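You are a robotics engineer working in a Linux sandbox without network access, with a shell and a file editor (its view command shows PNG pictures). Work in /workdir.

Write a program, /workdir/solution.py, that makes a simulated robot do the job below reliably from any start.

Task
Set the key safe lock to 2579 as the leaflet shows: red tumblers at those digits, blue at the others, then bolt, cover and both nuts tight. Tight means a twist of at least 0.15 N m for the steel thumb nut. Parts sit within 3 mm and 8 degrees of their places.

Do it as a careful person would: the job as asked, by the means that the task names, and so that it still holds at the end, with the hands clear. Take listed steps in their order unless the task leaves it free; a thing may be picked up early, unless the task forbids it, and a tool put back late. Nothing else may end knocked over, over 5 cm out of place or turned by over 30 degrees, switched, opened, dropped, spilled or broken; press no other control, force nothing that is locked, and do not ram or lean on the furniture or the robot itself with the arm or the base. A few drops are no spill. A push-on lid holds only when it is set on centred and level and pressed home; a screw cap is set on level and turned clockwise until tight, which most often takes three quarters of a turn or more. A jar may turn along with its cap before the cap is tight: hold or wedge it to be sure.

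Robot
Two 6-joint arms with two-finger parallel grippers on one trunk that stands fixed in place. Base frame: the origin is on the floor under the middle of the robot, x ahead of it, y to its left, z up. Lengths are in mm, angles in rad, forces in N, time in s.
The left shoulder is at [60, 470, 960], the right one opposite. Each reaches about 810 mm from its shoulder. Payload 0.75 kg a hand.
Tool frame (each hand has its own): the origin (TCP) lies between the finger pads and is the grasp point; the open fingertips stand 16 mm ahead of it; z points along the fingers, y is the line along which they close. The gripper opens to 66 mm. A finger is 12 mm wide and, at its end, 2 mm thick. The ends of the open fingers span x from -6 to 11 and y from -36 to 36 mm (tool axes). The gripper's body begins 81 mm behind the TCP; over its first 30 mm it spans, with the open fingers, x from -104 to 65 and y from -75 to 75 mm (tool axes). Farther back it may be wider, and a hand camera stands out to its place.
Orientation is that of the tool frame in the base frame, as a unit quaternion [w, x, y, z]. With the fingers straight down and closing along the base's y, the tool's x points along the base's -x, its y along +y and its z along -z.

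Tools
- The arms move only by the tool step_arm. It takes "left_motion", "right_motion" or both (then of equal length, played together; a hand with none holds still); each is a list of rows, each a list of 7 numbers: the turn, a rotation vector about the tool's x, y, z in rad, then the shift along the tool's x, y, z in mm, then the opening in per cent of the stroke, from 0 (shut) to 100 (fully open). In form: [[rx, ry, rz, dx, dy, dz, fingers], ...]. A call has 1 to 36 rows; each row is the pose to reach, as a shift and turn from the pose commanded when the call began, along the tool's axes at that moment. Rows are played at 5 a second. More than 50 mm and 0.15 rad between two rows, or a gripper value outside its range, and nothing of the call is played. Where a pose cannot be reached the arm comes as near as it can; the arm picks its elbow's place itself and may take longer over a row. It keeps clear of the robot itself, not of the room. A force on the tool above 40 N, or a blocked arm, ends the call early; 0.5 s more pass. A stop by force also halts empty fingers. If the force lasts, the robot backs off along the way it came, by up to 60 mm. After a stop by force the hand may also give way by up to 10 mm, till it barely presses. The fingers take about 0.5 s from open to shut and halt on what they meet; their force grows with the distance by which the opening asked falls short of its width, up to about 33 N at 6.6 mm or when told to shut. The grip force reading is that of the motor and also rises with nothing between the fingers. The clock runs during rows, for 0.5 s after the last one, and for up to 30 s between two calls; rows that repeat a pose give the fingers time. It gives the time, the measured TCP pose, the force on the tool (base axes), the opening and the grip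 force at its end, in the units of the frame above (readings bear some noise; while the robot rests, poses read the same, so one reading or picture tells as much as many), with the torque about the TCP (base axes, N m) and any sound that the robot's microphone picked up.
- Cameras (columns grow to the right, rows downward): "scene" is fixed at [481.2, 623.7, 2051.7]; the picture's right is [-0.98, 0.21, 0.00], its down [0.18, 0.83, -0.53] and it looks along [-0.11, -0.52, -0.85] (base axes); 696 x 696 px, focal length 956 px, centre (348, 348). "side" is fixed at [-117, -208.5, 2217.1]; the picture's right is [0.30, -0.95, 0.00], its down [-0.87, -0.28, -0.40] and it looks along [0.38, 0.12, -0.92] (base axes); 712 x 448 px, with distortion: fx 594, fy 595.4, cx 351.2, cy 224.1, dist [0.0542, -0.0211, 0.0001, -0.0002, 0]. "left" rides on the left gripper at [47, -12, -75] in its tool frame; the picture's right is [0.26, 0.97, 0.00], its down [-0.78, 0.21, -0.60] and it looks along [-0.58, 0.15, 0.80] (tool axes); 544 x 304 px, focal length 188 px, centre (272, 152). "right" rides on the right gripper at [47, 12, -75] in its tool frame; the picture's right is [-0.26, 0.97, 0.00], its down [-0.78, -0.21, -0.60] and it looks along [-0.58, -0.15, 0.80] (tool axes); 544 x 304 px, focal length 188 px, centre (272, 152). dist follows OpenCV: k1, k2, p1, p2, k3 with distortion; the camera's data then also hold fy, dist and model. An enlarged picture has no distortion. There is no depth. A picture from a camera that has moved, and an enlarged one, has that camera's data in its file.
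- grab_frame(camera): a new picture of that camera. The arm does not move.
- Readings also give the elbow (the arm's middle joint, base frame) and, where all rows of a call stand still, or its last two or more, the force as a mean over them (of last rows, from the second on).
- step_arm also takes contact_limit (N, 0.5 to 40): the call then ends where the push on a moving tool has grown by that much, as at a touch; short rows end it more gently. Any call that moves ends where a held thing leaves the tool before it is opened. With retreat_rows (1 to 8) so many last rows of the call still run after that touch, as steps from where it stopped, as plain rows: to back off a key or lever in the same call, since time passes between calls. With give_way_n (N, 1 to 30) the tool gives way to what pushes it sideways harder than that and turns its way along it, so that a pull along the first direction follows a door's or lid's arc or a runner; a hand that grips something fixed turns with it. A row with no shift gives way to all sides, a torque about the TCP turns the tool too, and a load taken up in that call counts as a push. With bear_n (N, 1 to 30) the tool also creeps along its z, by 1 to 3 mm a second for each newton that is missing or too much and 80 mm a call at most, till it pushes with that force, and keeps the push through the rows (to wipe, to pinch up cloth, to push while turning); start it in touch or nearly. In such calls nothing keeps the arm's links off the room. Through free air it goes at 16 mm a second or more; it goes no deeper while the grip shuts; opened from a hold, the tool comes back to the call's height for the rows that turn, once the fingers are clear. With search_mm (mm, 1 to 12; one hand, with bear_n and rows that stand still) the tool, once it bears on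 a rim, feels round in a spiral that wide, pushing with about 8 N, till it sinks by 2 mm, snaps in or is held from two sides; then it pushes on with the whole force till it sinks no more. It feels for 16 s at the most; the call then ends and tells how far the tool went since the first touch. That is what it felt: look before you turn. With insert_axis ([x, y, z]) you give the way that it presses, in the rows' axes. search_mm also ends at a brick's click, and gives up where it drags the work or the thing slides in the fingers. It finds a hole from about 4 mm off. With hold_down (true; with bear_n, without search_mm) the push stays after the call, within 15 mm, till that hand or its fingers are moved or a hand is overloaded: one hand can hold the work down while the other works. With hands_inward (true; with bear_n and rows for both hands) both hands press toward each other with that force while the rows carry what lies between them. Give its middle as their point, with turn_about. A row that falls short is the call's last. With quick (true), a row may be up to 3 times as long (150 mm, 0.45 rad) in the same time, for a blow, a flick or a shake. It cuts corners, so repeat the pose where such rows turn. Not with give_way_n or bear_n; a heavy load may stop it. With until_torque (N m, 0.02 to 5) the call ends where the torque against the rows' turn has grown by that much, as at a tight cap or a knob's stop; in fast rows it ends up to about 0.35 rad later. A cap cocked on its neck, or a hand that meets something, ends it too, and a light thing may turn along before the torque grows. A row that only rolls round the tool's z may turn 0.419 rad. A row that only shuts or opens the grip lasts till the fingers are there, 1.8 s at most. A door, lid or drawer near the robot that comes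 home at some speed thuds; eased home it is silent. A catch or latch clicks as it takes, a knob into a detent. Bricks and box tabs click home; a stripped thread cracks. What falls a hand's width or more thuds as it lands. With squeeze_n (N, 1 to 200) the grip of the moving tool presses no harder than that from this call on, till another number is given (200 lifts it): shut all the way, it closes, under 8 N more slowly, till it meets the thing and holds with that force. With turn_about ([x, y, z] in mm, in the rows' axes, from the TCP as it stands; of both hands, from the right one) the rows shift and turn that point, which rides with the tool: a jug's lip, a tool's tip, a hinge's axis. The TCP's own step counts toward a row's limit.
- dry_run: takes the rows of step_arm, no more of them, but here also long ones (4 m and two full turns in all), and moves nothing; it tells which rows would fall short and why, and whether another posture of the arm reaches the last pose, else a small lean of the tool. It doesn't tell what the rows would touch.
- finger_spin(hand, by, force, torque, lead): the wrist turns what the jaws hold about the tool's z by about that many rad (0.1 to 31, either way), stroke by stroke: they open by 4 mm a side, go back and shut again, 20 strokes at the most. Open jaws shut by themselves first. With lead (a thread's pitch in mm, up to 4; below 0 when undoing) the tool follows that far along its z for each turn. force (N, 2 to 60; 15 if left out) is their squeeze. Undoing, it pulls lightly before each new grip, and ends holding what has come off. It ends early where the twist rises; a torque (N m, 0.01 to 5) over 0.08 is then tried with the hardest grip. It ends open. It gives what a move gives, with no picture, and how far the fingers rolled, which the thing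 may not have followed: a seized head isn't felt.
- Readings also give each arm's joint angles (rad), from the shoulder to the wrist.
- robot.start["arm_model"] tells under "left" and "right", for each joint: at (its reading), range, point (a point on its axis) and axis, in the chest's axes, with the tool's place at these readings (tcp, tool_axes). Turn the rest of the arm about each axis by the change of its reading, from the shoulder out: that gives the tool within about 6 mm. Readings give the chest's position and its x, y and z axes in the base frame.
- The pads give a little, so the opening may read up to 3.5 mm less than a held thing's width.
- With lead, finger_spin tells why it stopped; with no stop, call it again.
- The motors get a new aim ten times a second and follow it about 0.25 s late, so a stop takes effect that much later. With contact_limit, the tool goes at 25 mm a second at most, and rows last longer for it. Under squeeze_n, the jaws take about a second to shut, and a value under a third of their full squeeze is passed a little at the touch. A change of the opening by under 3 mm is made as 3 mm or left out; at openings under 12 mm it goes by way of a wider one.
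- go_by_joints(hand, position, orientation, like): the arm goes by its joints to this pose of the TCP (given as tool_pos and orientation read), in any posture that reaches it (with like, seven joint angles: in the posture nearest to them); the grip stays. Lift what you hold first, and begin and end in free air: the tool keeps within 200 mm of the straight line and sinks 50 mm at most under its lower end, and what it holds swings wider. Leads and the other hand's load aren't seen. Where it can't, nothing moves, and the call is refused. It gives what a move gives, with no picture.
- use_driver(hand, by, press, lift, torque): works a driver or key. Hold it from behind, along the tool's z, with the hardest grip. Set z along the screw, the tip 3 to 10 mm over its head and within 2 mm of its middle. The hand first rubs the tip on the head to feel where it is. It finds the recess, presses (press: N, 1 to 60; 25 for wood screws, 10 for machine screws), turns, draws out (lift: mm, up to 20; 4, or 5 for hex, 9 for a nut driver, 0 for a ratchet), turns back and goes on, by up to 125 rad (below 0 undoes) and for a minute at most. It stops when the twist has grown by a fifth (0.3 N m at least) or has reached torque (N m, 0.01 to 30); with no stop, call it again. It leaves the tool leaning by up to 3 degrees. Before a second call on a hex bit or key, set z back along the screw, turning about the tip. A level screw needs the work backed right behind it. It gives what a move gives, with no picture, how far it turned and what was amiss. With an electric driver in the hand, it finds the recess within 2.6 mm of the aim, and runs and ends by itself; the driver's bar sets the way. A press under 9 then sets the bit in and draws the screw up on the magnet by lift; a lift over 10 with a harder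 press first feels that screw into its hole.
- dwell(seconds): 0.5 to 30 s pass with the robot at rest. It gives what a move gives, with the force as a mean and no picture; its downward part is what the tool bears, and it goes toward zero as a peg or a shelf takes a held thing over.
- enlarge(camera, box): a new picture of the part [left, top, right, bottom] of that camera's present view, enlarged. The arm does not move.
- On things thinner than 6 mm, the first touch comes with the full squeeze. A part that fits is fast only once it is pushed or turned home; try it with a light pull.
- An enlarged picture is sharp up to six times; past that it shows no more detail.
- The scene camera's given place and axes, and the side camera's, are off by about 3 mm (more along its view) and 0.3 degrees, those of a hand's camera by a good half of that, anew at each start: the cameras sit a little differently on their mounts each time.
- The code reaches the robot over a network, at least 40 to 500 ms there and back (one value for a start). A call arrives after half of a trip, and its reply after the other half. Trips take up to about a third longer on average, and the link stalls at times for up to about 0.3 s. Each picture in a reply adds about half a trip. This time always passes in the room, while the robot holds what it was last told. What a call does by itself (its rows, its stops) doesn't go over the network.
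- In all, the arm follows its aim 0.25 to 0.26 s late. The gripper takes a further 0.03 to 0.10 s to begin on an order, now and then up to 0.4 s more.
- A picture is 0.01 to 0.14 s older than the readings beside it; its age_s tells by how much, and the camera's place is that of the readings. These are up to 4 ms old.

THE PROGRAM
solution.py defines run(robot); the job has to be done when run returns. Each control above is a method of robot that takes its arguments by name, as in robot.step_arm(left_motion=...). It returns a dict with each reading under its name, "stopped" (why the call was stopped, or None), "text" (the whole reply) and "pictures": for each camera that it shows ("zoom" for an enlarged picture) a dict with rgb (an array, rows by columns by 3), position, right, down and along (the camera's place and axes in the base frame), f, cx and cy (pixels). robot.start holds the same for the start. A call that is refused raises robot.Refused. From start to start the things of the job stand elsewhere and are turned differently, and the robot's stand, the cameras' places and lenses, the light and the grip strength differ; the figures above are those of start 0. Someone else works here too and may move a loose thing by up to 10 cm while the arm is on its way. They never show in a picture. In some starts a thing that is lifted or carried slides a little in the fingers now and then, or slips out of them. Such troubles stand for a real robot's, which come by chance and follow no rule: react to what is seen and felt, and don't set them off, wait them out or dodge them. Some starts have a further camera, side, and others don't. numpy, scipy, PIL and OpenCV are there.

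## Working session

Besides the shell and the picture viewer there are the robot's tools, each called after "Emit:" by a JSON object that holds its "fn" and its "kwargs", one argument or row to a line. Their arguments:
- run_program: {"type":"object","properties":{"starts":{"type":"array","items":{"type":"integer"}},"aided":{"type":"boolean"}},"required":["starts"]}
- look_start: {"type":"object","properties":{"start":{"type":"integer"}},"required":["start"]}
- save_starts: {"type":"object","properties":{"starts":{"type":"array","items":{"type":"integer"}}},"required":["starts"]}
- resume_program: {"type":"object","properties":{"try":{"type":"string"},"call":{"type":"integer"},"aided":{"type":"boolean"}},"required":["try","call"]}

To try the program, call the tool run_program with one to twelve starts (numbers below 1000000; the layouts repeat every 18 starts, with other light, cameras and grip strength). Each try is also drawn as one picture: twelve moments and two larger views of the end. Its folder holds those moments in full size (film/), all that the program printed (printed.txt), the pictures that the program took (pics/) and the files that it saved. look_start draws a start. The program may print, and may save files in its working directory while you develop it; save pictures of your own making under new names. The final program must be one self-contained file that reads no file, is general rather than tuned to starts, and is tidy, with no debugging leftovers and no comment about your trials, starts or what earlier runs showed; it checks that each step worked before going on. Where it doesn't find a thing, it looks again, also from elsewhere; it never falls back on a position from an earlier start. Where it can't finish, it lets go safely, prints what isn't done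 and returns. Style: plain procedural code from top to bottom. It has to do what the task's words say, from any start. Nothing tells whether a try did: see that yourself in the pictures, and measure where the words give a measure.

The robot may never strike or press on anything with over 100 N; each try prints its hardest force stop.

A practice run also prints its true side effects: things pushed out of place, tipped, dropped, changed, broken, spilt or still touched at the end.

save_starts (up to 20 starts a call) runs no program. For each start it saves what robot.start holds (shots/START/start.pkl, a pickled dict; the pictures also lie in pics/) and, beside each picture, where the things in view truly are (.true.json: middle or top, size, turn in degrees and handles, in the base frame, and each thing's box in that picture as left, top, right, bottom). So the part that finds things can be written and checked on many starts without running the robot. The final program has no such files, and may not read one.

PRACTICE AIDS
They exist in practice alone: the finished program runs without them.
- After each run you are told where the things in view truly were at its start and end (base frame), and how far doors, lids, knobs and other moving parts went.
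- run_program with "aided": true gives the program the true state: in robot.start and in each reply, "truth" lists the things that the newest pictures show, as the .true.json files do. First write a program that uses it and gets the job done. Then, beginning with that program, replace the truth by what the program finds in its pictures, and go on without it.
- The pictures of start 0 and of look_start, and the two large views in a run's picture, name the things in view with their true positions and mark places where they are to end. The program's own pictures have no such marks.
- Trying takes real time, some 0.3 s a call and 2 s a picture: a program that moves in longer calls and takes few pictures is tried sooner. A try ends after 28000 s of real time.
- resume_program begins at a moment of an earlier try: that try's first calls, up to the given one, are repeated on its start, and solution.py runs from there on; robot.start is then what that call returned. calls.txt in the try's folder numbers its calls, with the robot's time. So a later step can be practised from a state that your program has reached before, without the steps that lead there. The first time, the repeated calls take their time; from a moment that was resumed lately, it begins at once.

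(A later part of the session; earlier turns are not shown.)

```bash
cd /workdir && cat src/65_screw.py && cat src/50_plan.py
```

```text
# ---------------------------------------------------------------- screwing a nut down

NUT_OPENING, PITCH = 35.0, 1.0
COVER_TOP = DOOR_TOP + 2 * COVER[2]
TIGHT = 0.15                                    # N m
MOST_SLOPE = 0.17                               # of the line between the fingers, while they turn a nut


def rolled(hand, joints, angle):
    """The joints with the tool turned about its own axis; clockwise for a tool that points down."""
    return joints + np.eye(6)[5] * SIDE[hand] * angle


def stroke_room(hand, nut, way):
    """How far the hand can roll this way round the nut, clear of all else and with its fingers about level."""
    points, room = hand_points(NUT_OPENING)
    bodies = obstacles(nut, cell.door, *(part for part in cell.things if part.seated))
    slope = abs(true_tool(hand, cell.arms[hand].aim)[2, 1])
    for angle in np.arange(0, 2 * np.pi, 0.05):
        joints = rolled(hand, cell.arms[hand].aim, way * (angle + 0.05))
        tool = true_tool(hand, joints)
        slope_before, slope = slope, abs(tool[2, 1])
        if (way * SIDE[hand] * joints[5] > 2.8 or slope > max(MOST_SLOPE, slope_before)
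                or clearance(tool, points, room, bodies) < 3):
            break
    return way * angle


def find_nut(hand, nut):
    """Measure where the nut is under the open fingers. Returns whether it was made out."""
    for doubt in (2, 10):
        view = close_view(hand, "nut", nut.frame, 6 + 3 * doubt)
        hide_behind(view, [])
        found = locate([view], "nut", nut.frame, pose(nut.frame[:3, 3]), [doubt, doubt, 1, 0.003, 0.003, 0.003], 1.0)
        trace("nut", found.share, found.length, found.change[:3], found.frame[2, 3], edge_agreement([view], "nut", found.frame[None], 0.5, 300))
        if found.share > 0.6 and edge_agreement([view], "nut", found.frame[None], 0.5, 300) > 0.26:
            nut.frame = pose(found.frame[:3, 3])
            return True
    return False


def on_nut(hand):
    return abs(cell.arms[hand].opening - 21.3) < 2


def hover(hand):
    """Aim a little above the tool, so that the shoulder's friction holds it at its height."""
    arm = cell.arms[hand]
    glide(hand, raised(hand, arm.aim, trailing(hand) + 0.014 * lever(hand, arm.joints)))


def pose_on_nut(hand, nut):
    """The pose in which to hold the nut, rolled as the hand is now. The hand leans as far as it takes to keep
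    the elbow well bent; a straighter arm is put up with where the hand can then still roll all round."""
    now = tool_now(hand)[:3, :3]
    upright = turn(unit(np.cross(Z, now[:, 2])) * np.arccos(min(1, -now[2, 2]))) @ now
    for lean in np.arange(0, 0.45, 0.01):
        rotation = turn(lean * unit(np.cross(nut.frame[:3, 3] - shoulder(hand), Z))) @ upright
        place = np.r_[nut.frame[:2, 3], max(nut.frame[2, 3], lowest_grip(lean)) + 2.5]
        tool = pose(place - rotation @ GRIP_POINT, rotation)
        if joints_for(hand, tool)[2] > JOINT_LOW[2] + (0 if 0.1 < lean < MOST_SLOPE - 0.015 else 0.2):
            break
    return tool


def lowest_grip(lean):
    """The least height of the grip at which the fingers clear the cover."""
    return COVER_TOP + 6.5 + 18 * lean


def regrip(hand, nut):
    """Centre the open fingers on the nut, clear of the cover, and shut them. Returns whether they hold it."""
    arm = cell.arms[hand]
    for _ in range(8):
        if not find_nut(hand, nut):
            return False
        tool = pose_on_nut(hand, nut)
        height, lowest = mapped(tool, GRIP_POINT)[2], lowest_grip(np.hypot(*tool[:2, 2]))
        trace("regrip", landing_error(hand, arm.joints, tool, GRIP_POINT)[:2], height_of(hand, GRIP_POINT) - height, np.hypot(*tool[:2, 2]))
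        if height_of(hand, GRIP_POINT) < max(lowest, height - 5) or not on_target(hand, tool, GRIP_POINT, 1.5):
            lift(hand)
            settle(hand, tool, GRIP_POINT, 20, 0.7)
        elif height_of(hand, GRIP_POINT) < height + 2:
            set_fingers(hand, 0)
            return on_nut(hand)
        if on_target(hand, tool, GRIP_POINT, 2.5):
            lower(hand, GRIP_POINT, height + 1, 12)
            hover(hand)
    return False


def bear_on(hand):
    """Press the held nut lightly onto its stud: until the thread holds it, it would rise with the hand."""
    lower(hand, TIP, height_of(hand, TIP) - 6, 8)
    ease(hand, 4)


def stroke(hand, nut, step):
    """Roll the nut clockwise as far as there is room. Returns whether it ran freely all the way."""
    arm = cell.arms[hand]
    goal = rolled(hand, raised(hand, arm.aim, min(0, trailing(hand))), stroke_room(hand, nut, 1))
    path = in_steps(hand, [arm.aim, goal], angle=step)
    return all(play(hand, path[first:first + 20], until_torque=0.1) and arm.twist < 0.14 and on_nut(hand)
               for first in range(0, len(path), 20))


def twist_in_steps(hand):
    """Roll on clockwise by small steps. Returns the twist that the wrist then reads, its friction included."""
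    arm, twists = cell.arms[hand], []
    for _ in range(7):
        play(hand, [rolled(hand, arm.aim, 0.025)] * 2)
        twists.append(arm.twist)
    trace("twists", np.array(twists))
    return sorted(twists)[-3]


def roll_back(hand, nut, short):
    """Open the fingers and turn them back round the nut, or above it if they have come off its middle.
    Stopping short makes them meet its ridges differently."""
    arm = cell.arms[hand]
    astray = np.hypot(*(mapped(tool_now(hand), GRIP_POINT) - nut.frame[:3, 3])[:2]) > 4 or not on_nut(hand)
    set_fingers(hand, NUT_OPENING)
    hover(hand)
    room = stroke_room(hand, nut, -1)
    if astray:
        lift(hand)
    glide(hand, rolled(hand, arm.aim, min(0, room + short)), angle=0.3)


def is_tight(seat):
    """Two tests must pass the twist asked for, and the better one by more than the nut took to run freely.
    That margin shrinks from test to test, since a weak grip slips early."""
    tests = sorted(seat.twists)
    margin = np.median(seat.friction or 0.08) + 0.06 - 0.005 * len(tests)
    return len(tests) > 1 and tests[-2] > TIGHT + 0.02 and tests[-1] > TIGHT + margin


def screw_down(hand, seat, nut):
    """Turn the nut down its stud, stroke by stroke, until the fingers slip on it. Returns whether it is tight."""
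    arm = cell.arms[hand]
    for _ in range(100):
        if seat.turns > 12 or arm.grip and not regrip(hand, nut):
            break
        starting = seat.turns < 1.5
        nearly_down = seat.turns > 5 or not starting and underside("nut", nut.frame)[2] < COVER_TOP + 3.5
        if starting:
            bear_on(hand)
        start = arm.joints[5]
        free = stroke(hand, nut, 0.06 if nearly_down else 0.14)
        turns = abs(arm.joints[5] - start) / (2 * np.pi)
        seat.turns, nut.frame = seat.turns + turns, shifted(nut.frame, -Z * PITCH * turns)
        trace("stroke", turns, seat.turns, free, arm.twist, trailing(hand), height_of(hand, TIP), arm.opening)
        if turns > 0.05 and not nearly_down:
            seat.friction.append(abs(arm.twist))
        if on_nut(hand) and starting:
            bear_on(hand)
        elif on_nut(hand) and (nearly_down and not free or seat.turns > 7.5):
            seat.twists.append(twist_in_steps(hand))
        elif free:
            seat.twists = []
        roll_back(hand, nut, 0.13 * (len(seat.twists) % 3))
        trace("friction", arm.twist)
        if is_tight(seat):
            return True
    return False


def reach_for_nut(nut, seat):
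    """Bring an open hand over a nut that is on its stud. Returns the hand, if it finds the nut there."""
    nut.frame = pose(nut.frame[:3, 3])
    move = cheapest_route(nut, seat, [])
    if not move:
        return None
    hand = move.grasp.hand
    if not travel(hand, raised(hand, joints_for(hand, move.end @ move.grasp.tool), 35)):
        return None
    set_fingers(hand, NUT_OPENING)
    return hand if find_nut(hand, nut) else None


# ---------------------------------------------------------------- choosing grasps

SIXTEENTHS = np.array([pose(rotation=turn(Z * np.pi * index / 8)) for index in range(16)])
FINGER_PLAY = 9.0                               # by so much the fingers open wider than the part
GRIP_POINT = np.array([0, 0, TIP[2] - 4.5])     # on the roll axis, in the middle of the fingers' hold on a nut


def grips_for(part):
    """Rows of a closing direction, the width across it, and the height at which the part is held."""
    if part.kind in ("cover", "nut"):
        return [(X, 14, 11)] if part.kind == "cover" else [(Y, 22, 2.5)]
    sizes = 2 * BOXES[part.kind][0][1]
    grips = [(Y, sizes[1], 6), (X, sizes[0], 6)]
    return grips if part.frame[2, 2] > 0.9 else grips + [(Y, sizes[1], -6), (X, sizes[0], -6), (Z, sizes[2], 0)]


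def grasps_for(part):
    """All ways to hold a part: by either hand, pitched about the closing direction, deep or shallow."""
    upright = part.frame[2, 2] > 0.9
    pitches = np.arange(-50, 51, 5) if upright else np.arange(-180, 180, 7.5)
    point, grasps = TIP if part.kind != "nut" else GRIP_POINT if upright else GRIP_POINT + TIP * X, []
    for hand, (closing, width, height), pitch, short in product(SIDE, grips_for(part), pitches, (0, 2.5)):
        if cell.arms[hand].ready and not (short and upright):
            ahead = -X if closing is Z else -Z
            rotation = turn(closing * np.radians(pitch)) @ np.column_stack([np.cross(closing, ahead), closing, ahead])
            tool = pose(height * Z - rotation @ (point + short * Z), rotation)
            grasps.append(SimpleNamespace(hand=hand, tool=tool, width=width, short=short))
    return grasps


def alike_poses(kind, frame):
    """The poses in which the part looks the same."""
    return frame @ (SIXTEENTHS if kind == "nut" else SIXTEENTHS[::8])


def best_posture(kind, frame, grasp, bodies, care=1.0, depth=0.0):
    """The cost of holding the part in this pose, and the best of its alike poses to do it in.
    A part that goes into a seat is lined up depth above it."""
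    best, variants = (np.inf, frame), alike_poses(kind, frame)
    for variant, tool in zip(variants, pose(depth * Z) @ variants @ grasp.tool):
        if tool[2, 2] > -0.4 or abs(tool[2, 1]) > 0.5 or np.linalg.norm(
                tool[:3, 3] - HAND * tool[:3, 2] - shoulder(grasp.hand)) > UPPER_ARM + FOREARM + 20:
            continue
        joints = (joints_for if bodies else joints_as_read)(grasp.hand, tool)
        spare = slack(joints) if bodies else max(0.02, slack(joints) + 0.1) * (slack(joints) > -0.1)
        if spare < 0.02:
            continue
        awkward = 2 * np.arccos(min(1, -tool[2, 2])) ** 2 + 0.006 * abs(joints[5]) * (kind == "nut")
        cost = 1 + care * awkward + 0.03 / spare + 0.2 * grasp.short
        if bodies and cost < best[0]:
            points, room = hand_points(grasp.width + FINGER_PLAY)
            gap = min(clearance(true_tool(grasp.hand, raised(grasp.hand, joints, lift)), points, room, bodies, 12)
                      for lift in np.array([0, 6, 13, 22, 35]) - depth)
            cost += 4 / gap - 4 / 12 if gap > 0.8 else np.inf
        if cost < best[0]:
            best = cost, variant
    return best


def staging_poses(part):
    """Poses on free spots of the bench in which a part can be put down to be taken anew."""
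    spots, half = bench_places((cell.front, 130), (-230, 300), 12), BOXES[part.kind][0][1]
    reach = np.linalg.norm(half[:2])
    gaps = np.min([distance_to_body(body, spots + 10 * Z) for body in obstacles(part)[1:]], axis=0) - reach
    chosen = []
    for index in np.argsort(-np.minimum(gaps, 32) + 0.08 * spots[:, 0]):
        if gaps[index] > 12 and all(np.linalg.norm(spots[index] - other) > 45 for other in chosen):
            chosen.append(spots[index])
    rests = [np.eye(3)] if part.frame[2, 2] > 0.9 else RESTS[part.kind]
    frames = []
    for rest in rests:
        yaws = np.arange(12 if abs(rest[2, 2]) < 0.9 else 1 if part.kind == "nut" else 6) * np.pi / 6
        places = np.reshape(chosen[:30 if len(yaws) == 1 else 12], (-1, 3)) + Z * (np.abs(rest[2]) @ half)
        frames += list(poses_at(places, yaws, rest).astype(float))
    return frames


def cheapest_route(part, seat, stops):
    """The first move on the cheapest way of a part to its seat, by way of any of the stops."""
    frames = [part.frame, cell.door.frame @ seat.frame] + stops
    grasps, bodies, count = grasps_for(part), obstacles(part), len(frames)
    care = {"nut": 60.0, "cover": 10.0}.get(part.kind, 5.0)

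    def rate(index, grasp, bodies):
        if index != 1:
            return best_posture(part.kind, frames[index], grasp, bodies)
        cost, variant = best_posture(part.kind, frames[index], grasp, bodies, care, seat.depth)
        seen_end_on = unit(mapped(grasp.tool, nominal_mount(grasp.hand)[:3, 3]))[2] > 0.97
        return cost + 0.5 * (seen_end_on and part.kind in PEGS), variant

    graph, checked = np.zeros((count + len(grasps),) * 2), {}
    ways = np.array([grasp.tool[:3, 2] for grasp in grasps])
    for index, frame in enumerate(frames):
        for node in np.flatnonzero(np.minimum(ways @ frame[2, :3], ways @ (frame[2, :3] * [-1, -1, 1])) < -0.4):
            graph[index, count + node] = rate(index, grasps[node], bodies if index < 2 else [])[0]
    links_left = csr_matrix(np.where(np.isinf(graph), 0, graph))
    while True:
        costs, before = dijkstra(links_left, directed=False, indices=1, return_predecessors=True)
        if np.isinf(costs[0]):
            return None
        route = [0]
        while route[-1] != 1:
            route.append(before[route[-1]])
        links = [tuple(sorted(link)) for link in zip(route, route[1:])]
        if all(link in checked for link in links):
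            return SimpleNamespace(cost=costs[0], grasp=grasps[route[1] - count], start=checked[links[0]],
                                   end=checked[links[1]], final=route[2] == 1)
        for index, node in links:
            links_left[index, node], checked[index, node] = rate(index, grasps[node - count], bodies)


def plan_move(part, seat):
    """How to take the part, and where to: straight to its seat, or first to a better place on the bench."""
    direct = cheapest_route(part, seat, [])
    return direct if direct and direct.cost < 5 else cheapest_route(part, seat, staging_poses(part))
```

```bash
cd /workdir && cat src/70_job.py && cat src/20_motion.py && cat exp/harness.py
```

```text
# ---------------------------------------------------------------- the job

CODE = "2579"
MOST_TRIES = 20                                 # moves for one seat


def seat_for(name, kind, place, depth, push):
    """A part's place on the door. It lies depth below the way in, and push of that is gone by pushing."""
    return SimpleNamespace(name=name, kind=kind, frame=pose(place), depth=depth, push=push, part=None, tries=0,
                           turns=0.0, friction=[], twists=[])


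def seats_in_order():
    return ([seat_for("red tumbler at " + digit, "red", SLOTS[digit], 14, 14) for digit in CODE]
            + [seat_for("blue tumbler at " + digit, "blue", SLOTS[digit], 14, 14) for digit in SLOTS
               if digit not in CODE]
            + [seat_for("bolt", "bolt", POCKET, 14, 14),
               seat_for("cover", "cover", np.mean(STUDS, axis=0) + COVER[2] * Z, STUD_HEIGHT, STUD_HEIGHT - 2)]
            + [seat_for(name, "nut", stud + (2 * COVER[2] + NUT[2]) * Z, STUD_HEIGHT - 2 * COVER[2], 7)
               for name, stud in zip(("left nut", "right nut"), STUDS)])


def set_up(robot):
    cell.robot, cell.cameras, cell.things = robot, robot.start["pictures"], []
    cell.wood = {camera: (175, 130, 68) for camera in ("scene", *SIDE)}
    cell.arms = {hand: SimpleNamespace(errors=np.zeros(21), bias=np.zeros(6), finger_ends=None, grip=STROKE,
                                       held=None, parked=True, shaken=False) for hand in SIDE}
    note_readings(robot.start)
    for hand, arm in cell.arms.items():
        arm.aim = arm.joints.copy()
        arm.parking = joints_as_read(hand, pose([250, -470 * SIDE[hand], 1100], FINGERS_DOWN))


def get_bearings():
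    """Find the door, calibrate the arms on it (or on the block, where it is too far) and find the parts."""
    for arm in cell.arms.values():
        arm.errors, arm.sightings, arm.ready, arm.parked = np.zeros(21), [], False, True
    if not find_door():
        return False
    for hand in SIDE:
        park(hand)
    for hand in ("right", "left"):
        learn_arm(hand, cell.door)
    if not cell.arms["right"].ready:
        return False
    if not cell.arms["left"].ready:
        survey(WORK_AREA[0], (100, 330))
        for block in things_of("block"):
            learn_arm("left", block)
    survey(*WORK_AREA)
    cell.front = np.clip(min(mapped(inverse(cell.origin), found.frame[:3, 3])[0] for found in cell.things), -95, -60)
    trace("survey", {kind: len(things_of(kind)) for kind in COUNTS})
    return True


def at_seat(part, seat):
    return np.linalg.norm((part.frame - cell.door.frame @ seat.frame)[:2, 3]) < 8


def choose_part(seat):
    """The part to work on next: one that is at the seat or lies in the way on the door, else the easiest."""
    def trouble(part):
        return (not at_seat(part, seat), part.failures, underside(part.kind, part.frame)[2] < BENCH + 10,
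                part.frame[2, 2] < 0.9, np.linalg.norm((part.frame - cell.door.frame @ seat.frame)[:3, 3]))

    return min((part for part in things_of(seat.kind) if not part.seated), key=trouble, default=None)


def sits_home(views, seat, part, door):
    """Whether the views show the part down in its seat."""
    for view in views:
        hide_behind(view, obstacles(part), 0.3)
    expected = nearest_alike(part.kind, door @ seat.frame, part.frame)
    found = locate(views, part.kind, expected, expected, [0.4, 0.4, len(views), 0.015, 0.015, 0.015], 0.8)
    trace("home", seat.name, found.share, found.length, found.change * [1, 1, 1, 1e3, 1e3, 1e3], filled(views, part.kind, found.frame[None]))
    likeness = (filled(views, part.kind, found.frame[None]) if part.kind in PEGS
                else edge_agreement(views, part.kind, found.frame[None], 0.5, 300))[0]
    trace("likeness", likeness)
    return found.share > 0.5 and likeness > 0.2 and abs(found.change[2]) < 3.5 and np.hypot(*found.change[:2]) < 2


def check_seat(hand, seat, part):
    """Look whether the part that was let go sits home: from above it first, then from other sides."""
    part.frame, part.seated = nearest_alike(part.kind, cell.door.frame @ seat.frame, part.frame), True
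    set_fingers(hand, 50)
    door = door_as_seen(hand, seat.frame[:3, 3])
    if door is not None and sits_home([close_view(hand, part.kind, part.frame, 10)], seat, part, door):
        return True
    search_for_door()
    views = list(tour(hand, mapped(part.frame, CORNERS * (BOXES[part.kind][0][1] + 12)), 170, 3))
    part.seated = sits_home(views, seat, part, cell.door.frame)
    return part.seated


def check_before_cover(seats, cover, cover_seat):
    """From where the cover will be held, measure the door and see that all parts under it are still in.
    Returns whether they are."""
    move = plan_move(cover, cover_seat)
    hand = move.grasp.hand if move and move.final else nearer_hand(cell.door.frame[:3, 3])
    views = list(tour(hand, mapped(cell.door.frame, CORNERS * [45, 95, 14]), 190, 2))
    for seat in [seat for seat in seats if seat.part]:
        if not sits_home(views, seat, seat.part, cell.door.frame) and not check_seat(hand, seat, seat.part):
            search_for(seat.part)
            seat.part = None
            return False
    if move and move.final:
        travel(hand, raised(hand, joints_for(hand, shifted(move.end, STUD_HEIGHT * Z) @ move.grasp.tool), 12))
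        door_as_seen(hand, np.mean(STUDS, axis=0), [100])
    return True


def confirm(hand, seat, part):
    if check_seat(hand, seat, part):
        seat.part = part
    else:
        search_for(part)


def tighten(hand, seat, nut):
    """Screw down the nut that is on the seat's stud. The door may creep meanwhile; the nut shows how far."""
    tight = screw_down(hand, seat, nut)
    set_fingers(hand, NUT_OPENING)
    lift(hand)
    note_door(shifted(cell.door.frame, (nut.frame - cell.door.frame @ seat.frame)[:3, 3]))
    if tight:
        confirm(hand, seat, nut)


def move_part(part, seat):
    """Take the part and put it in its seat, or down where it can be taken better."""
    move = pick(part, seat)
    if not move:
        search_for(part)
        return
    hand, arm = move.grasp.hand, cell.arms[move.grasp.hand]
    if not move.final:
        set_on_bench(hand, move.end)
    elif not insert(hand, seat, move.end):
        set_on_bench(hand)
        search_for_door()
        search_for(part)
    elif seat.kind == "nut":
        part.frame, arm.held = pose((tool_now(hand) @ arm.hold)[:3, 3]), None
        seat.turns, seat.twists = 0.0, []
        tighten(hand, seat, part)
    else:
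        let_go(hand)
        confirm(hand, seat, part)


def work_on(seat, seats):
    """Make one move toward filling the seat: look for its part, bring it nearer, put it in or tighten it."""
    part = choose_part(seat)
    if not part:
        survey(*WORK_AREA, 4, 230)
    elif seat.kind == "nut" and at_seat(part, seat):
        hand = reach_for_nut(part, seat)
        if hand:
            tighten(hand, seat, part)
        else:
            search_for_door()
            search_for(part)
    elif seat.kind != "cover" or check_before_cover(seats, part, seat):
        move_part(part, seat)


def fill_seats(seats):
    """Fill the seats in their order. Nothing is put on over a seat that could not be filled."""
    while seat := next((seat for seat in seats if not seat.part), None):
        if seat.tries == MOST_TRIES:
            return
        checkpoint(seat.name)
        seat.tries += 1
        work_on(seat, seats)


def run(robot):
    set_up(robot)
    seats = seats_in_order()
    if get_bearings() or get_bearings():
        fill_seats(seats)
    for hand in SIDE:
        park(hand)
    undone = [seat.name for seat in seats if not seat.part]
    print("Not done: " + ", ".join(undone) if undone else "The lock is set to " + CODE + " and both nuts are tight.")


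# ---------------------------------------------------------------- moving

DITHER = np.array([9, 0, 16, 14, 16, 14]) * 1e-3
FADING = (1, -1, 0.8, -0.65, 0.5, -0.35, 0.2, -0.1, 0)
SHOULDER = np.eye(6)[1]


def note_readings(reply):
    for hand, arm in cell.arms.items():
        w, x, y, z = reply[hand + "_orientation"]
        tool = pose(reply[hand + "_tool_pos"], Rotation.from_quat([x, y, z, w]).as_matrix())
        arm.joints = joints_as_read(hand, tool)
        arm.opening = reply[hand + "_opening"]
        arm.twist = -np.dot(reply[hand + "_wrist_torque"], tool[:3, 2])


def tool_now(hand):
    return true_tool(hand, cell.arms[hand].joints)


def lever(hand, joints):
    """Millimetres by which the tool sinks for a radian at the shoulder."""
    return max(200.0, np.linalg.norm((tool_as_read(hand, joints)[:3, 3] - shoulder(hand))[:2]))


def raised(hand, joints, height):
    return joints - SHOULDER * height / lever(hand, joints)


def play(hand, path, **options):
    """Aim the joints at each row of the path in turn. Returns whether all rows were played."""
    arm = cell.arms[hand]
    for first in range(0, len(path), 20):
        part = path[first:first + 20]
        start = tool_as_read(hand, arm.aim)
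        changes = [change_between(start, tool_as_read(hand, joints)) for joints in part]
        rows = [[float(v) for v in (*change[3:], *change[:3], 100 * arm.grip / STROKE)] for change in changes]
        try:
            reply = cell.robot.step_arm(**{hand + "_motion": rows}, **options)
        except cell.robot.Refused:
            return False
        note_readings(reply)
        if reply["stopped"] or any("out of reach" in key for key in reply):
            arm.aim, arm.bias = arm.joints.copy(), np.zeros(6)
            return False
        arm.aim = part[-1].copy()
    return True


def in_steps(hand, waypoints, step=30.0, angle=0.12):
    """Rows through the waypoints, straight in the joints, none longer than step and angle."""
    path = []
    for first, second in zip(waypoints, waypoints[1:]):
        probes = [tool_as_read(hand, first + (second - first) * share) for share in np.linspace(0, 1, 7)]
        changes = np.array([change_between(a, b) for a, b in zip(probes, probes[1:])])
        count = 6.3 * max(np.linalg.norm(changes[:, :3], axis=1).max() / step,
                          np.linalg.norm(changes[:, 3:], axis=1).max() / angle)
        path += [first + (second - first) * share for share in np.linspace(0, 1, int(count) + 2)[1:]]
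    return path


def glide(hand, joints, step=30.0, angle=0.12, **options):
    return play(hand, in_steps(hand, [cell.arms[hand].aim, joints], step, angle), **options)


def set_fingers(hand, opening):
    arm = cell.arms[hand]
    arm.grip = opening
    return play(hand, [arm.aim] * 2)


def height_of(hand, point):
    """The present height of a point that rides on the tool."""
    return mapped(tool_now(hand), point)[2]


def landing_error(hand, joints, tool, point):
    """How a point of the tool would miss its goal if the shoulder alone took it there: x, y and three turns."""
    wanted = mapped(tool, point)
    for _ in range(2):
        joints = raised(hand, joints, wanted[2] - mapped(true_tool(hand, joints), point)[2])
    landed = true_tool(hand, joints)
    return np.r_[(mapped(landed, point) - wanted)[:2], turn_vector(landed[:3, :3] @ tool[:3, :3].T)]


def on_target(hand, tool, point, tolerance):
    error = landing_error(hand, cell.arms[hand].joints, tool, point)
    return np.linalg.norm(error[:2]) < tolerance and np.linalg.norm(error[2:]) < 0.012 + 0.02 * tolerance


def settle(hand, tool, point, lift, tolerance):
    """Come to rest lift above a tool pose, such that sinking by the shoulder will hit it.

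    Friction stops the joints short of their aims. A fading shake frees them, and what is still
    missing is added to the aims. The last millimetre is left to the wrist, which is finer.
    """
    arm, weights = cell.arms[hand], np.array([10, 10, 100, 100, 100])
    for _ in range(10 if slack(joints_for(hand, tool)) > -0.1 else 0):
        error = landing_error(hand, arm.joints, tool, point)
        too_high = height_of(hand, point) - mapped(tool, point)[2] - lift
        if arm.shaken and on_target(hand, tool, point, tolerance) and abs(too_high) < 5:
            return True
        slopes = np.column_stack([landing_error(hand, arm.joints + 1e-3 * step, tool, point) - error
                                  for step in np.eye(6)[3:]]) * 1e3
        wrist = np.linalg.lstsq(slopes * weights[:, None], -error * weights, rcond=None)[0]
        fine = arm.shaken and abs(too_high) < 5 and np.linalg.norm((error + slopes @ wrist)[2:]) < 0.01
        goal = np.r_[arm.joints[:3], arm.joints[3:] + wrist] if fine else raised(hand, joints_for(hand, tool), lift)
        moving = np.arange(6) >= 3 * fine
        aim = np.where(moving, goal + arm.bias, arm.aim)
        way = [arm.aim, raised(hand, aim, 30), aim] if too_high <= -5 else [arm.aim, aim]
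        if not play(hand, in_steps(hand, way, 10) + [aim + DITHER * moving * size for size in FADING]):
            return False
        arm.bias = np.clip(arm.bias + 0.6 * moving * np.clip(goal - arm.joints, -0.03, 0.03), -0.035, 0.035)
        arm.shaken = True
        trace("settle", _, fine, landing_error(hand, arm.joints, tool, point) * [1, 1, 1e3, 1e3, 1e3], round(height_of(hand, point) - mapped(tool, point)[2] - lift, 1), arm.bias * 1e3)
    return False


def trailing(hand):
    """By how much the tool's aim lies deeper than the tool has come."""
    arm = cell.arms[hand]
    return (tool_as_read(hand, arm.joints) - tool_as_read(hand, arm.aim))[2, 3]


def pressing(hand):
    """How hard the tool presses down, in millimetres of lag that both the tool and the shoulder show."""
    arm = cell.arms[hand]
    return min(trailing(hand), (arm.aim - arm.joints - arm.bias)[1] * lever(hand, arm.joints))


def ease(hand, press=0.0):
    """Take back the aim until the tool presses no harder than this."""
    if pressing(hand) > press + 1:
        glide(hand, raised(hand, cell.arms[hand].aim, pressing(hand) - press))


def lower(hand, point, height, press):
    """Sink by the shoulder alone until a point of the tool is at this height, or the aim lies press
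    deeper than the tool has come. Returns how much of the way is left."""
    arm = cell.arms[hand]
    for _ in range(25):
        left, lag = height_of(hand, point) - height, pressing(hand)
        trace("lower", round(left, 1), round(lag, 1), mapped(tool_now(hand), point)[:2], cell.robot.last.get(hand + "_wrist_force"))
        if left < 0.8 or lag > press or not glide(hand, raised(hand, arm.aim, -np.clip(0.6 * left, 1.5, 8)), 3):
            break
    return height_of(hand, point) - height


# ======== practice harness
import pickle, time as _time, traceback
np.set_printoptions(precision=2, suppress=True, linewidth=170, legacy='1.25')
LOG = []
class Spy:
    def __init__(s, robot): s.robot, s.start, s.Refused, s.n, s.truth, s.t = robot, robot.start, robot.Refused, 0, {}, 0
    def __getattr__(s, name):
        def call(**k):
            if s.t > 5000: raise RuntimeError('practice time cap')
            try: r = getattr(s.robot, name)(**k)
            except s.Refused as e: trace('!! REFUSED', name, e); raise
            s.n += 1; s.t = r.get('time', s.t); s.last = r
            if r.get('pictures'): s.truth = r.get('truth') or []
            if r.get('stopped') or 'sound' in r['text']: trace('!!', name, r.get('stopped'), [l for l in r['text'].split('\n') if 'sound' in l])
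            LOG.append(dict(what='call', n=s.n, name=name, args=k, reply={a: b for a, b in r.items() if a not in ('pictures', 'truth')}, aims={h: a.aim.copy() for h, a in cell.arms.items()}))
            return r
        return call
_as_view = as_view
def as_view(camera, picture):
    v = _as_view(camera, picture); q = dict(picture); q['rgb'] = cv2.imencode('.png', picture['rgb'])[1]; a = cell.arms.get(camera)
    v.id = cell.robot.n
    LOG.append(dict(what='view', n=v.id, tag=traceback.extract_stack()[-3].name + '/' + traceback.extract_stack()[-4].name, cam=camera, pic=q, frame=v.frame, truth=cell.robot.truth, joints=a and a.joints.copy(), opening=a and a.opening, errors=a and a.errors.copy(),
                    things=[dict(vars(t)) for t in getattr(cell, 'things', [])], held=a and a.held and (a.held.kind, a.hold.copy())))
    return v
_locate = locate
def locate(views, kind, expected, about, doubt, *a, **k):
    r = _locate(views, kind, expected, about, doubt, *a, **k)
    LOG.append(dict(what='fit', n=views[0].id, kind=kind, expected=expected, about=about, doubt=doubt, frame=r.frame, share=r.share, length=r.length))
    return r
def save_state(name):
    d = {k: v for k, v in vars(cell).items() if k != 'robot'}
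    d['cameras'] = {c: dict(p, rgb=np.zeros((*p['rgb'].shape[:2], 0))) for c, p in d['cameras'].items()}
    pickle.dump(d, open(name, 'wb'))
TRACE = open('trace.txt', 'w')
def trace(*a): print('[%d %.0fs]' % (cell.robot.n, cell.robot.t), *[round(float(x), 2) if isinstance(x, (float, np.floating)) else x for x in a], file=TRACE, flush=True)
def checkpoint(name):
    save_state('state_%d.pkl' % cell.robot.n); trace('CHECKPOINT', name)
STATE = None
_set_up, _seats_in_order, _get_bearings = set_up, seats_in_order, get_bearings
def set_up(robot):
    if STATE is None: return _set_up(robot)
    import base64
    S = min(STATE, key=lambda s: abs(s[2] - robot.start.get('time', 0))); print('resumed', S[0], S[2], robot.start.get('time'))
    for k, v in pickle.loads(base64.b64decode(S[1])).items(): setattr(cell, k, v)
    cell.robot = robot; robot.n = S[0]; robot.last = robot.start
    for seat in cell.seats: vars(seat).setdefault('turns', 0.0); vars(seat).setdefault('twists', []); vars(seat).setdefault('friction', [])
def seats_in_order():
    if STATE is None: cell.seats = _seats_in_order()
    return cell.seats
def get_bearings(): return STATE is not None or _get_bearings()
_run = run
def run(robot):
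    try: _run(Spy(robot))
    except Exception: print(traceback.format_exc())
    finally:
        pickle.dump(LOG, open('log.pkl', 'wb')); save_state('state.pkl'); print('calls', cell.robot.n, 'time', cell.robot.t)
def tell():
    if not cell.robot.truth: return
    cell.robot.grab_frame(camera="scene"); T = cell.robot.truth
    cell.robot.grab_frame(camera="right"); T = T + cell.robot.truth
    trace("    truth", sorted({(t['name'][-4:], *t['centre'], t['yaw']) for t in T if t['name'] in ('steel thumb nut', 'key safe door') and t['centre'][2] > 925}))
```

```bash
cd /workdir && diff -r old/src_6 src; cat t65.py; cat mkfinal.py; cat sumn.sh
```

```text
diff -r old/src_6/50_plan.py src/50_plan.py
50c50,51
<         cost = 1 + 2 * care * np.arccos(min(1, -tool[2, 2])) ** 2 + 0.03 / spare + 0.2 * grasp.short
---
>         awkward = 2 * np.arccos(min(1, -tool[2, 2])) ** 2 + 0.006 * abs(joints[5]) * (kind == "nut")
>         cost = 1 + care * awkward + 0.03 / spare + 0.2 * grasp.short
diff -r old/src_6/60_handle.py src/60_handle.py
51c51,53
<         match = other if other.length > match.length + 8 else match
---
>         lying = abs(match.frame[2, 2]) < 0.5 and abs(part.frame[2, 2]) < 0.5       # one view leaves that open
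>         match = other if (other.frame[:3, 2] @ part.frame[:3, 2] > 0 if lying
>                           else other.length > match.length + 8) else match
diff -r old/src_6/65_screw.py src/65_screw.py
7a8
> MOST_SLOPE = 0.17                               # of the line between the fingers, while they turn a nut
18a20
>     slope = abs(true_tool(hand, cell.arms[hand].aim)[2, 1])
22c24,26
<         if way * SIDE[hand] * joints[5] > 2.8 or abs(tool[2, 1]) > 0.17 or clearance(tool, points, room, bodies) < 3:
---
>         slope_before, slope = slope, abs(tool[2, 1])
>         if (way * SIDE[hand] * joints[5] > 2.8 or slope > max(MOST_SLOPE, slope_before)
>                 or clearance(tool, points, room, bodies) < 3):
49a54,72
> def pose_on_nut(hand, nut):
>     """The pose in which to hold the nut, rolled as the hand is now. The hand leans as far as it takes to keep
>     the elbow well bent; a straighter arm is put up with where the hand can then still roll all round."""
>     now = tool_now(hand)[:3, :3]
>     upright = turn(unit(np.cross(Z, now[:, 2])) * np.arccos(min(1, -now[2, 2]))) @ now
>     for lean in np.arange(0, 0.45, 0.01):
>         rotation = turn(lean * unit(np.cross(nut.frame[:3, 3] - shoulder(hand), Z))) @ upright
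>         place = np.r_[nut.frame[:2, 3], max(nut.frame[2, 3], lowest_grip(lean)) + 2.5]
>         tool = pose(place - rotation @ GRIP_POINT, rotation)
>         if joints_for(hand, tool)[2] > JOINT_LOW[2] + (0 if 0.1 < lean < MOST_SLOPE - 0.015 else 0.2):
>             break
>     return tool
> 
> 
> def lowest_grip(lean):
>     """The least height of the grip at which the fingers clear the cover."""
>     return COVER_TOP + 6.5 + 18 * lean
> 
> 
56,59c79,80
<         tool = tool_now(hand)
<         lowest = COVER_TOP + 6.5 + 18 * np.hypot(*tool[:2, 2])
<         height = max(nut.frame[2, 3] + 2.5, lowest + 2.5)
<         tool = within_reach(hand, shifted(tool, [*nut.frame[:2, 3], height] - mapped(tool, GRIP_POINT)), GRIP_POINT)
---
>         tool = pose_on_nut(hand, nut)
>         height, lowest = mapped(tool, GRIP_POINT)[2], lowest_grip(np.hypot(*tool[:2, 2]))
111,113c132,137
< def is_tight(twists):
<     """Two tests must reach the twist asked for; one of them by a good margin, if the grip can give that."""
<     return len(twists) > 1 and sorted(twists)[-2] > TIGHT and (max(twists) > 1.45 * TIGHT or len(twists) > 9)
---
> def is_tight(seat):
>     """Two tests must pass the twist asked for, and the better one by more than the nut took to run freely.
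>     That margin shrinks from test to test, since a weak grip slips early."""
>     tests = sorted(seat.twists)
>     margin = np.median(seat.friction or 0.08) + 0.06 - 0.005 * len(tests)
>     return len(tests) > 1 and tests[-2] > TIGHT + 0.02 and tests[-1] > TIGHT + margin
118c142
<     arm, friction = cell.arms[hand], []
---
>     arm = cell.arms[hand]
130a155,156
>         if turns > 0.05 and not nearly_down:
>             seat.friction.append(abs(arm.twist))
138d163
<         friction.append(abs(arm.twist))
140c165
<         if is_tight(np.array(seat.twists) - np.median(friction)):
---
>         if is_tight(seat):
diff -r old/src_6/70_job.py src/70_job.py
6c6
< MOST_TRIES = 15                                 # moves for one seat
---
> MOST_TRIES = 20                                 # moves for one seat
12c12
<                            turns=0.0, twists=[])
---
>                            turns=0.0, friction=[], twists=[])
from dev import *
import sys
VERBOSE.clear()
SEAT=pose(np.mean(STUDS,axis=0)+COVER[2]*Z)
STUD=np.vstack([ring_edges(0*Z,2.6,16,wall=0)])
for run in sys.argv[1:]:
    A=load(run,None); restore(run); k=0; seen=set()
    for e in A:
        if e['what']=='view' and e['tag']=='door_as_seen/line_up' and e['held'] and e['held'][0]=='nut':
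            cell.things=[SimpleNamespace(**t) for t in e['things']]; cell.door=things_of('door')[0]
            cell.arms[e['cam']].errors=e['errors']; v=view_at(e)
            tool=true_tool(e['cam'],e['joints']); nut=tool@e['held'][1]
            si=int(np.argmin([np.linalg.norm(mapped(cell.door.frame,s)[:2]-nut[:2,3]) for s in STUDS])); stud=STUDS[si]
            if (si,k) in seen or sum(1 for a in seen if a[0]==si)>=3: continue
            seen.add((si,k)); k+=1
            F=[f for f in A if f['what']=='fit' and f['n']==e['n']][0]
            cover=things_of('cover')[0]; place=mapped(cell.door.frame,stud)
            others=[t for t in cell.things if t.seated and t.kind=='nut']
            hide_behind(v,bodies_of([cell.door])[2:]+bodies_of([thing('nut',nut)]+others),1.5)
            c=locate([v],'cover',cover.frame,pose(place),[1.5,1.5,1.5,0.008,0.008,0.008],1.0)
            door2=c.frame@inverse(cover.frame)@cell.door.frame
            top=stud+31*Z
            print(run,e['n'],'stud',si,'roll %.1f'%e['joints'][5],'door %.2f %3.0f'%(F['share'],F['length']),'cover %.2f %3.0f'%(c.share,c.length),'door',mapped(F['frame'],top)-mapped(cell.door.frame,top),'diff',mapped(door2,top)-mapped(F['frame'],top))
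import glob,re,ast,sys
out=[]
for f in sorted(glob.glob('src/*.py')):
    for l in open(f):
        if re.match(r'\s*(trace|checkpoint)\(',l): continue
        out.append(l)
s=''.join(out)
t=ast.parse(s)
assert not re.search(r'\b(trace|tell|checkpoint|resume)\b',s)
open(sys.argv[1] if len(sys.argv)>1 else 'solution.py','w').write(s)
import builtins
defined={n.name for n in ast.walk(t) if isinstance(n,ast.FunctionDef)}|{n.id for n in ast.walk(t) if isinstance(n,ast.Name) and isinstance(n.ctx,ast.Store)}|{a.arg for n in ast.walk(t) if isinstance(n,ast.arguments) for a in n.args+n.kwonlyargs+[x for x in (n.vararg,n.kwarg) if x]}|{(a.asname or a.name) for n in ast.walk(t) if isinstance(n,(ast.Import,ast.ImportFrom)) for a in n.names}
used={n.id for n in ast.walk(t) if isinstance(n,ast.Name) and isinstance(n.ctx,ast.Load)}
print('lines',s.count('\n'),'undefined',used-defined-set(dir(builtins)),'unused',defined-used,'long',[i+1 for i,l in enumerate(s.split('\n')) if len(l)>120])
#!/bin/bash
grep -E "stroke|twists|CHECK|plan|!!|home" runs/$1/trace.txt | sed -n '/left nut\|right nut/,$p' | cut -c1-110 | awk '{ if ($3=="stroke") printf "%s %s %s %s %s %s| ", $1,$4,$5,substr($6,1,1),$7,$10; else printf "\n%s\n", $0 }' | grep -v '^$' | cut -c1-1700
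```

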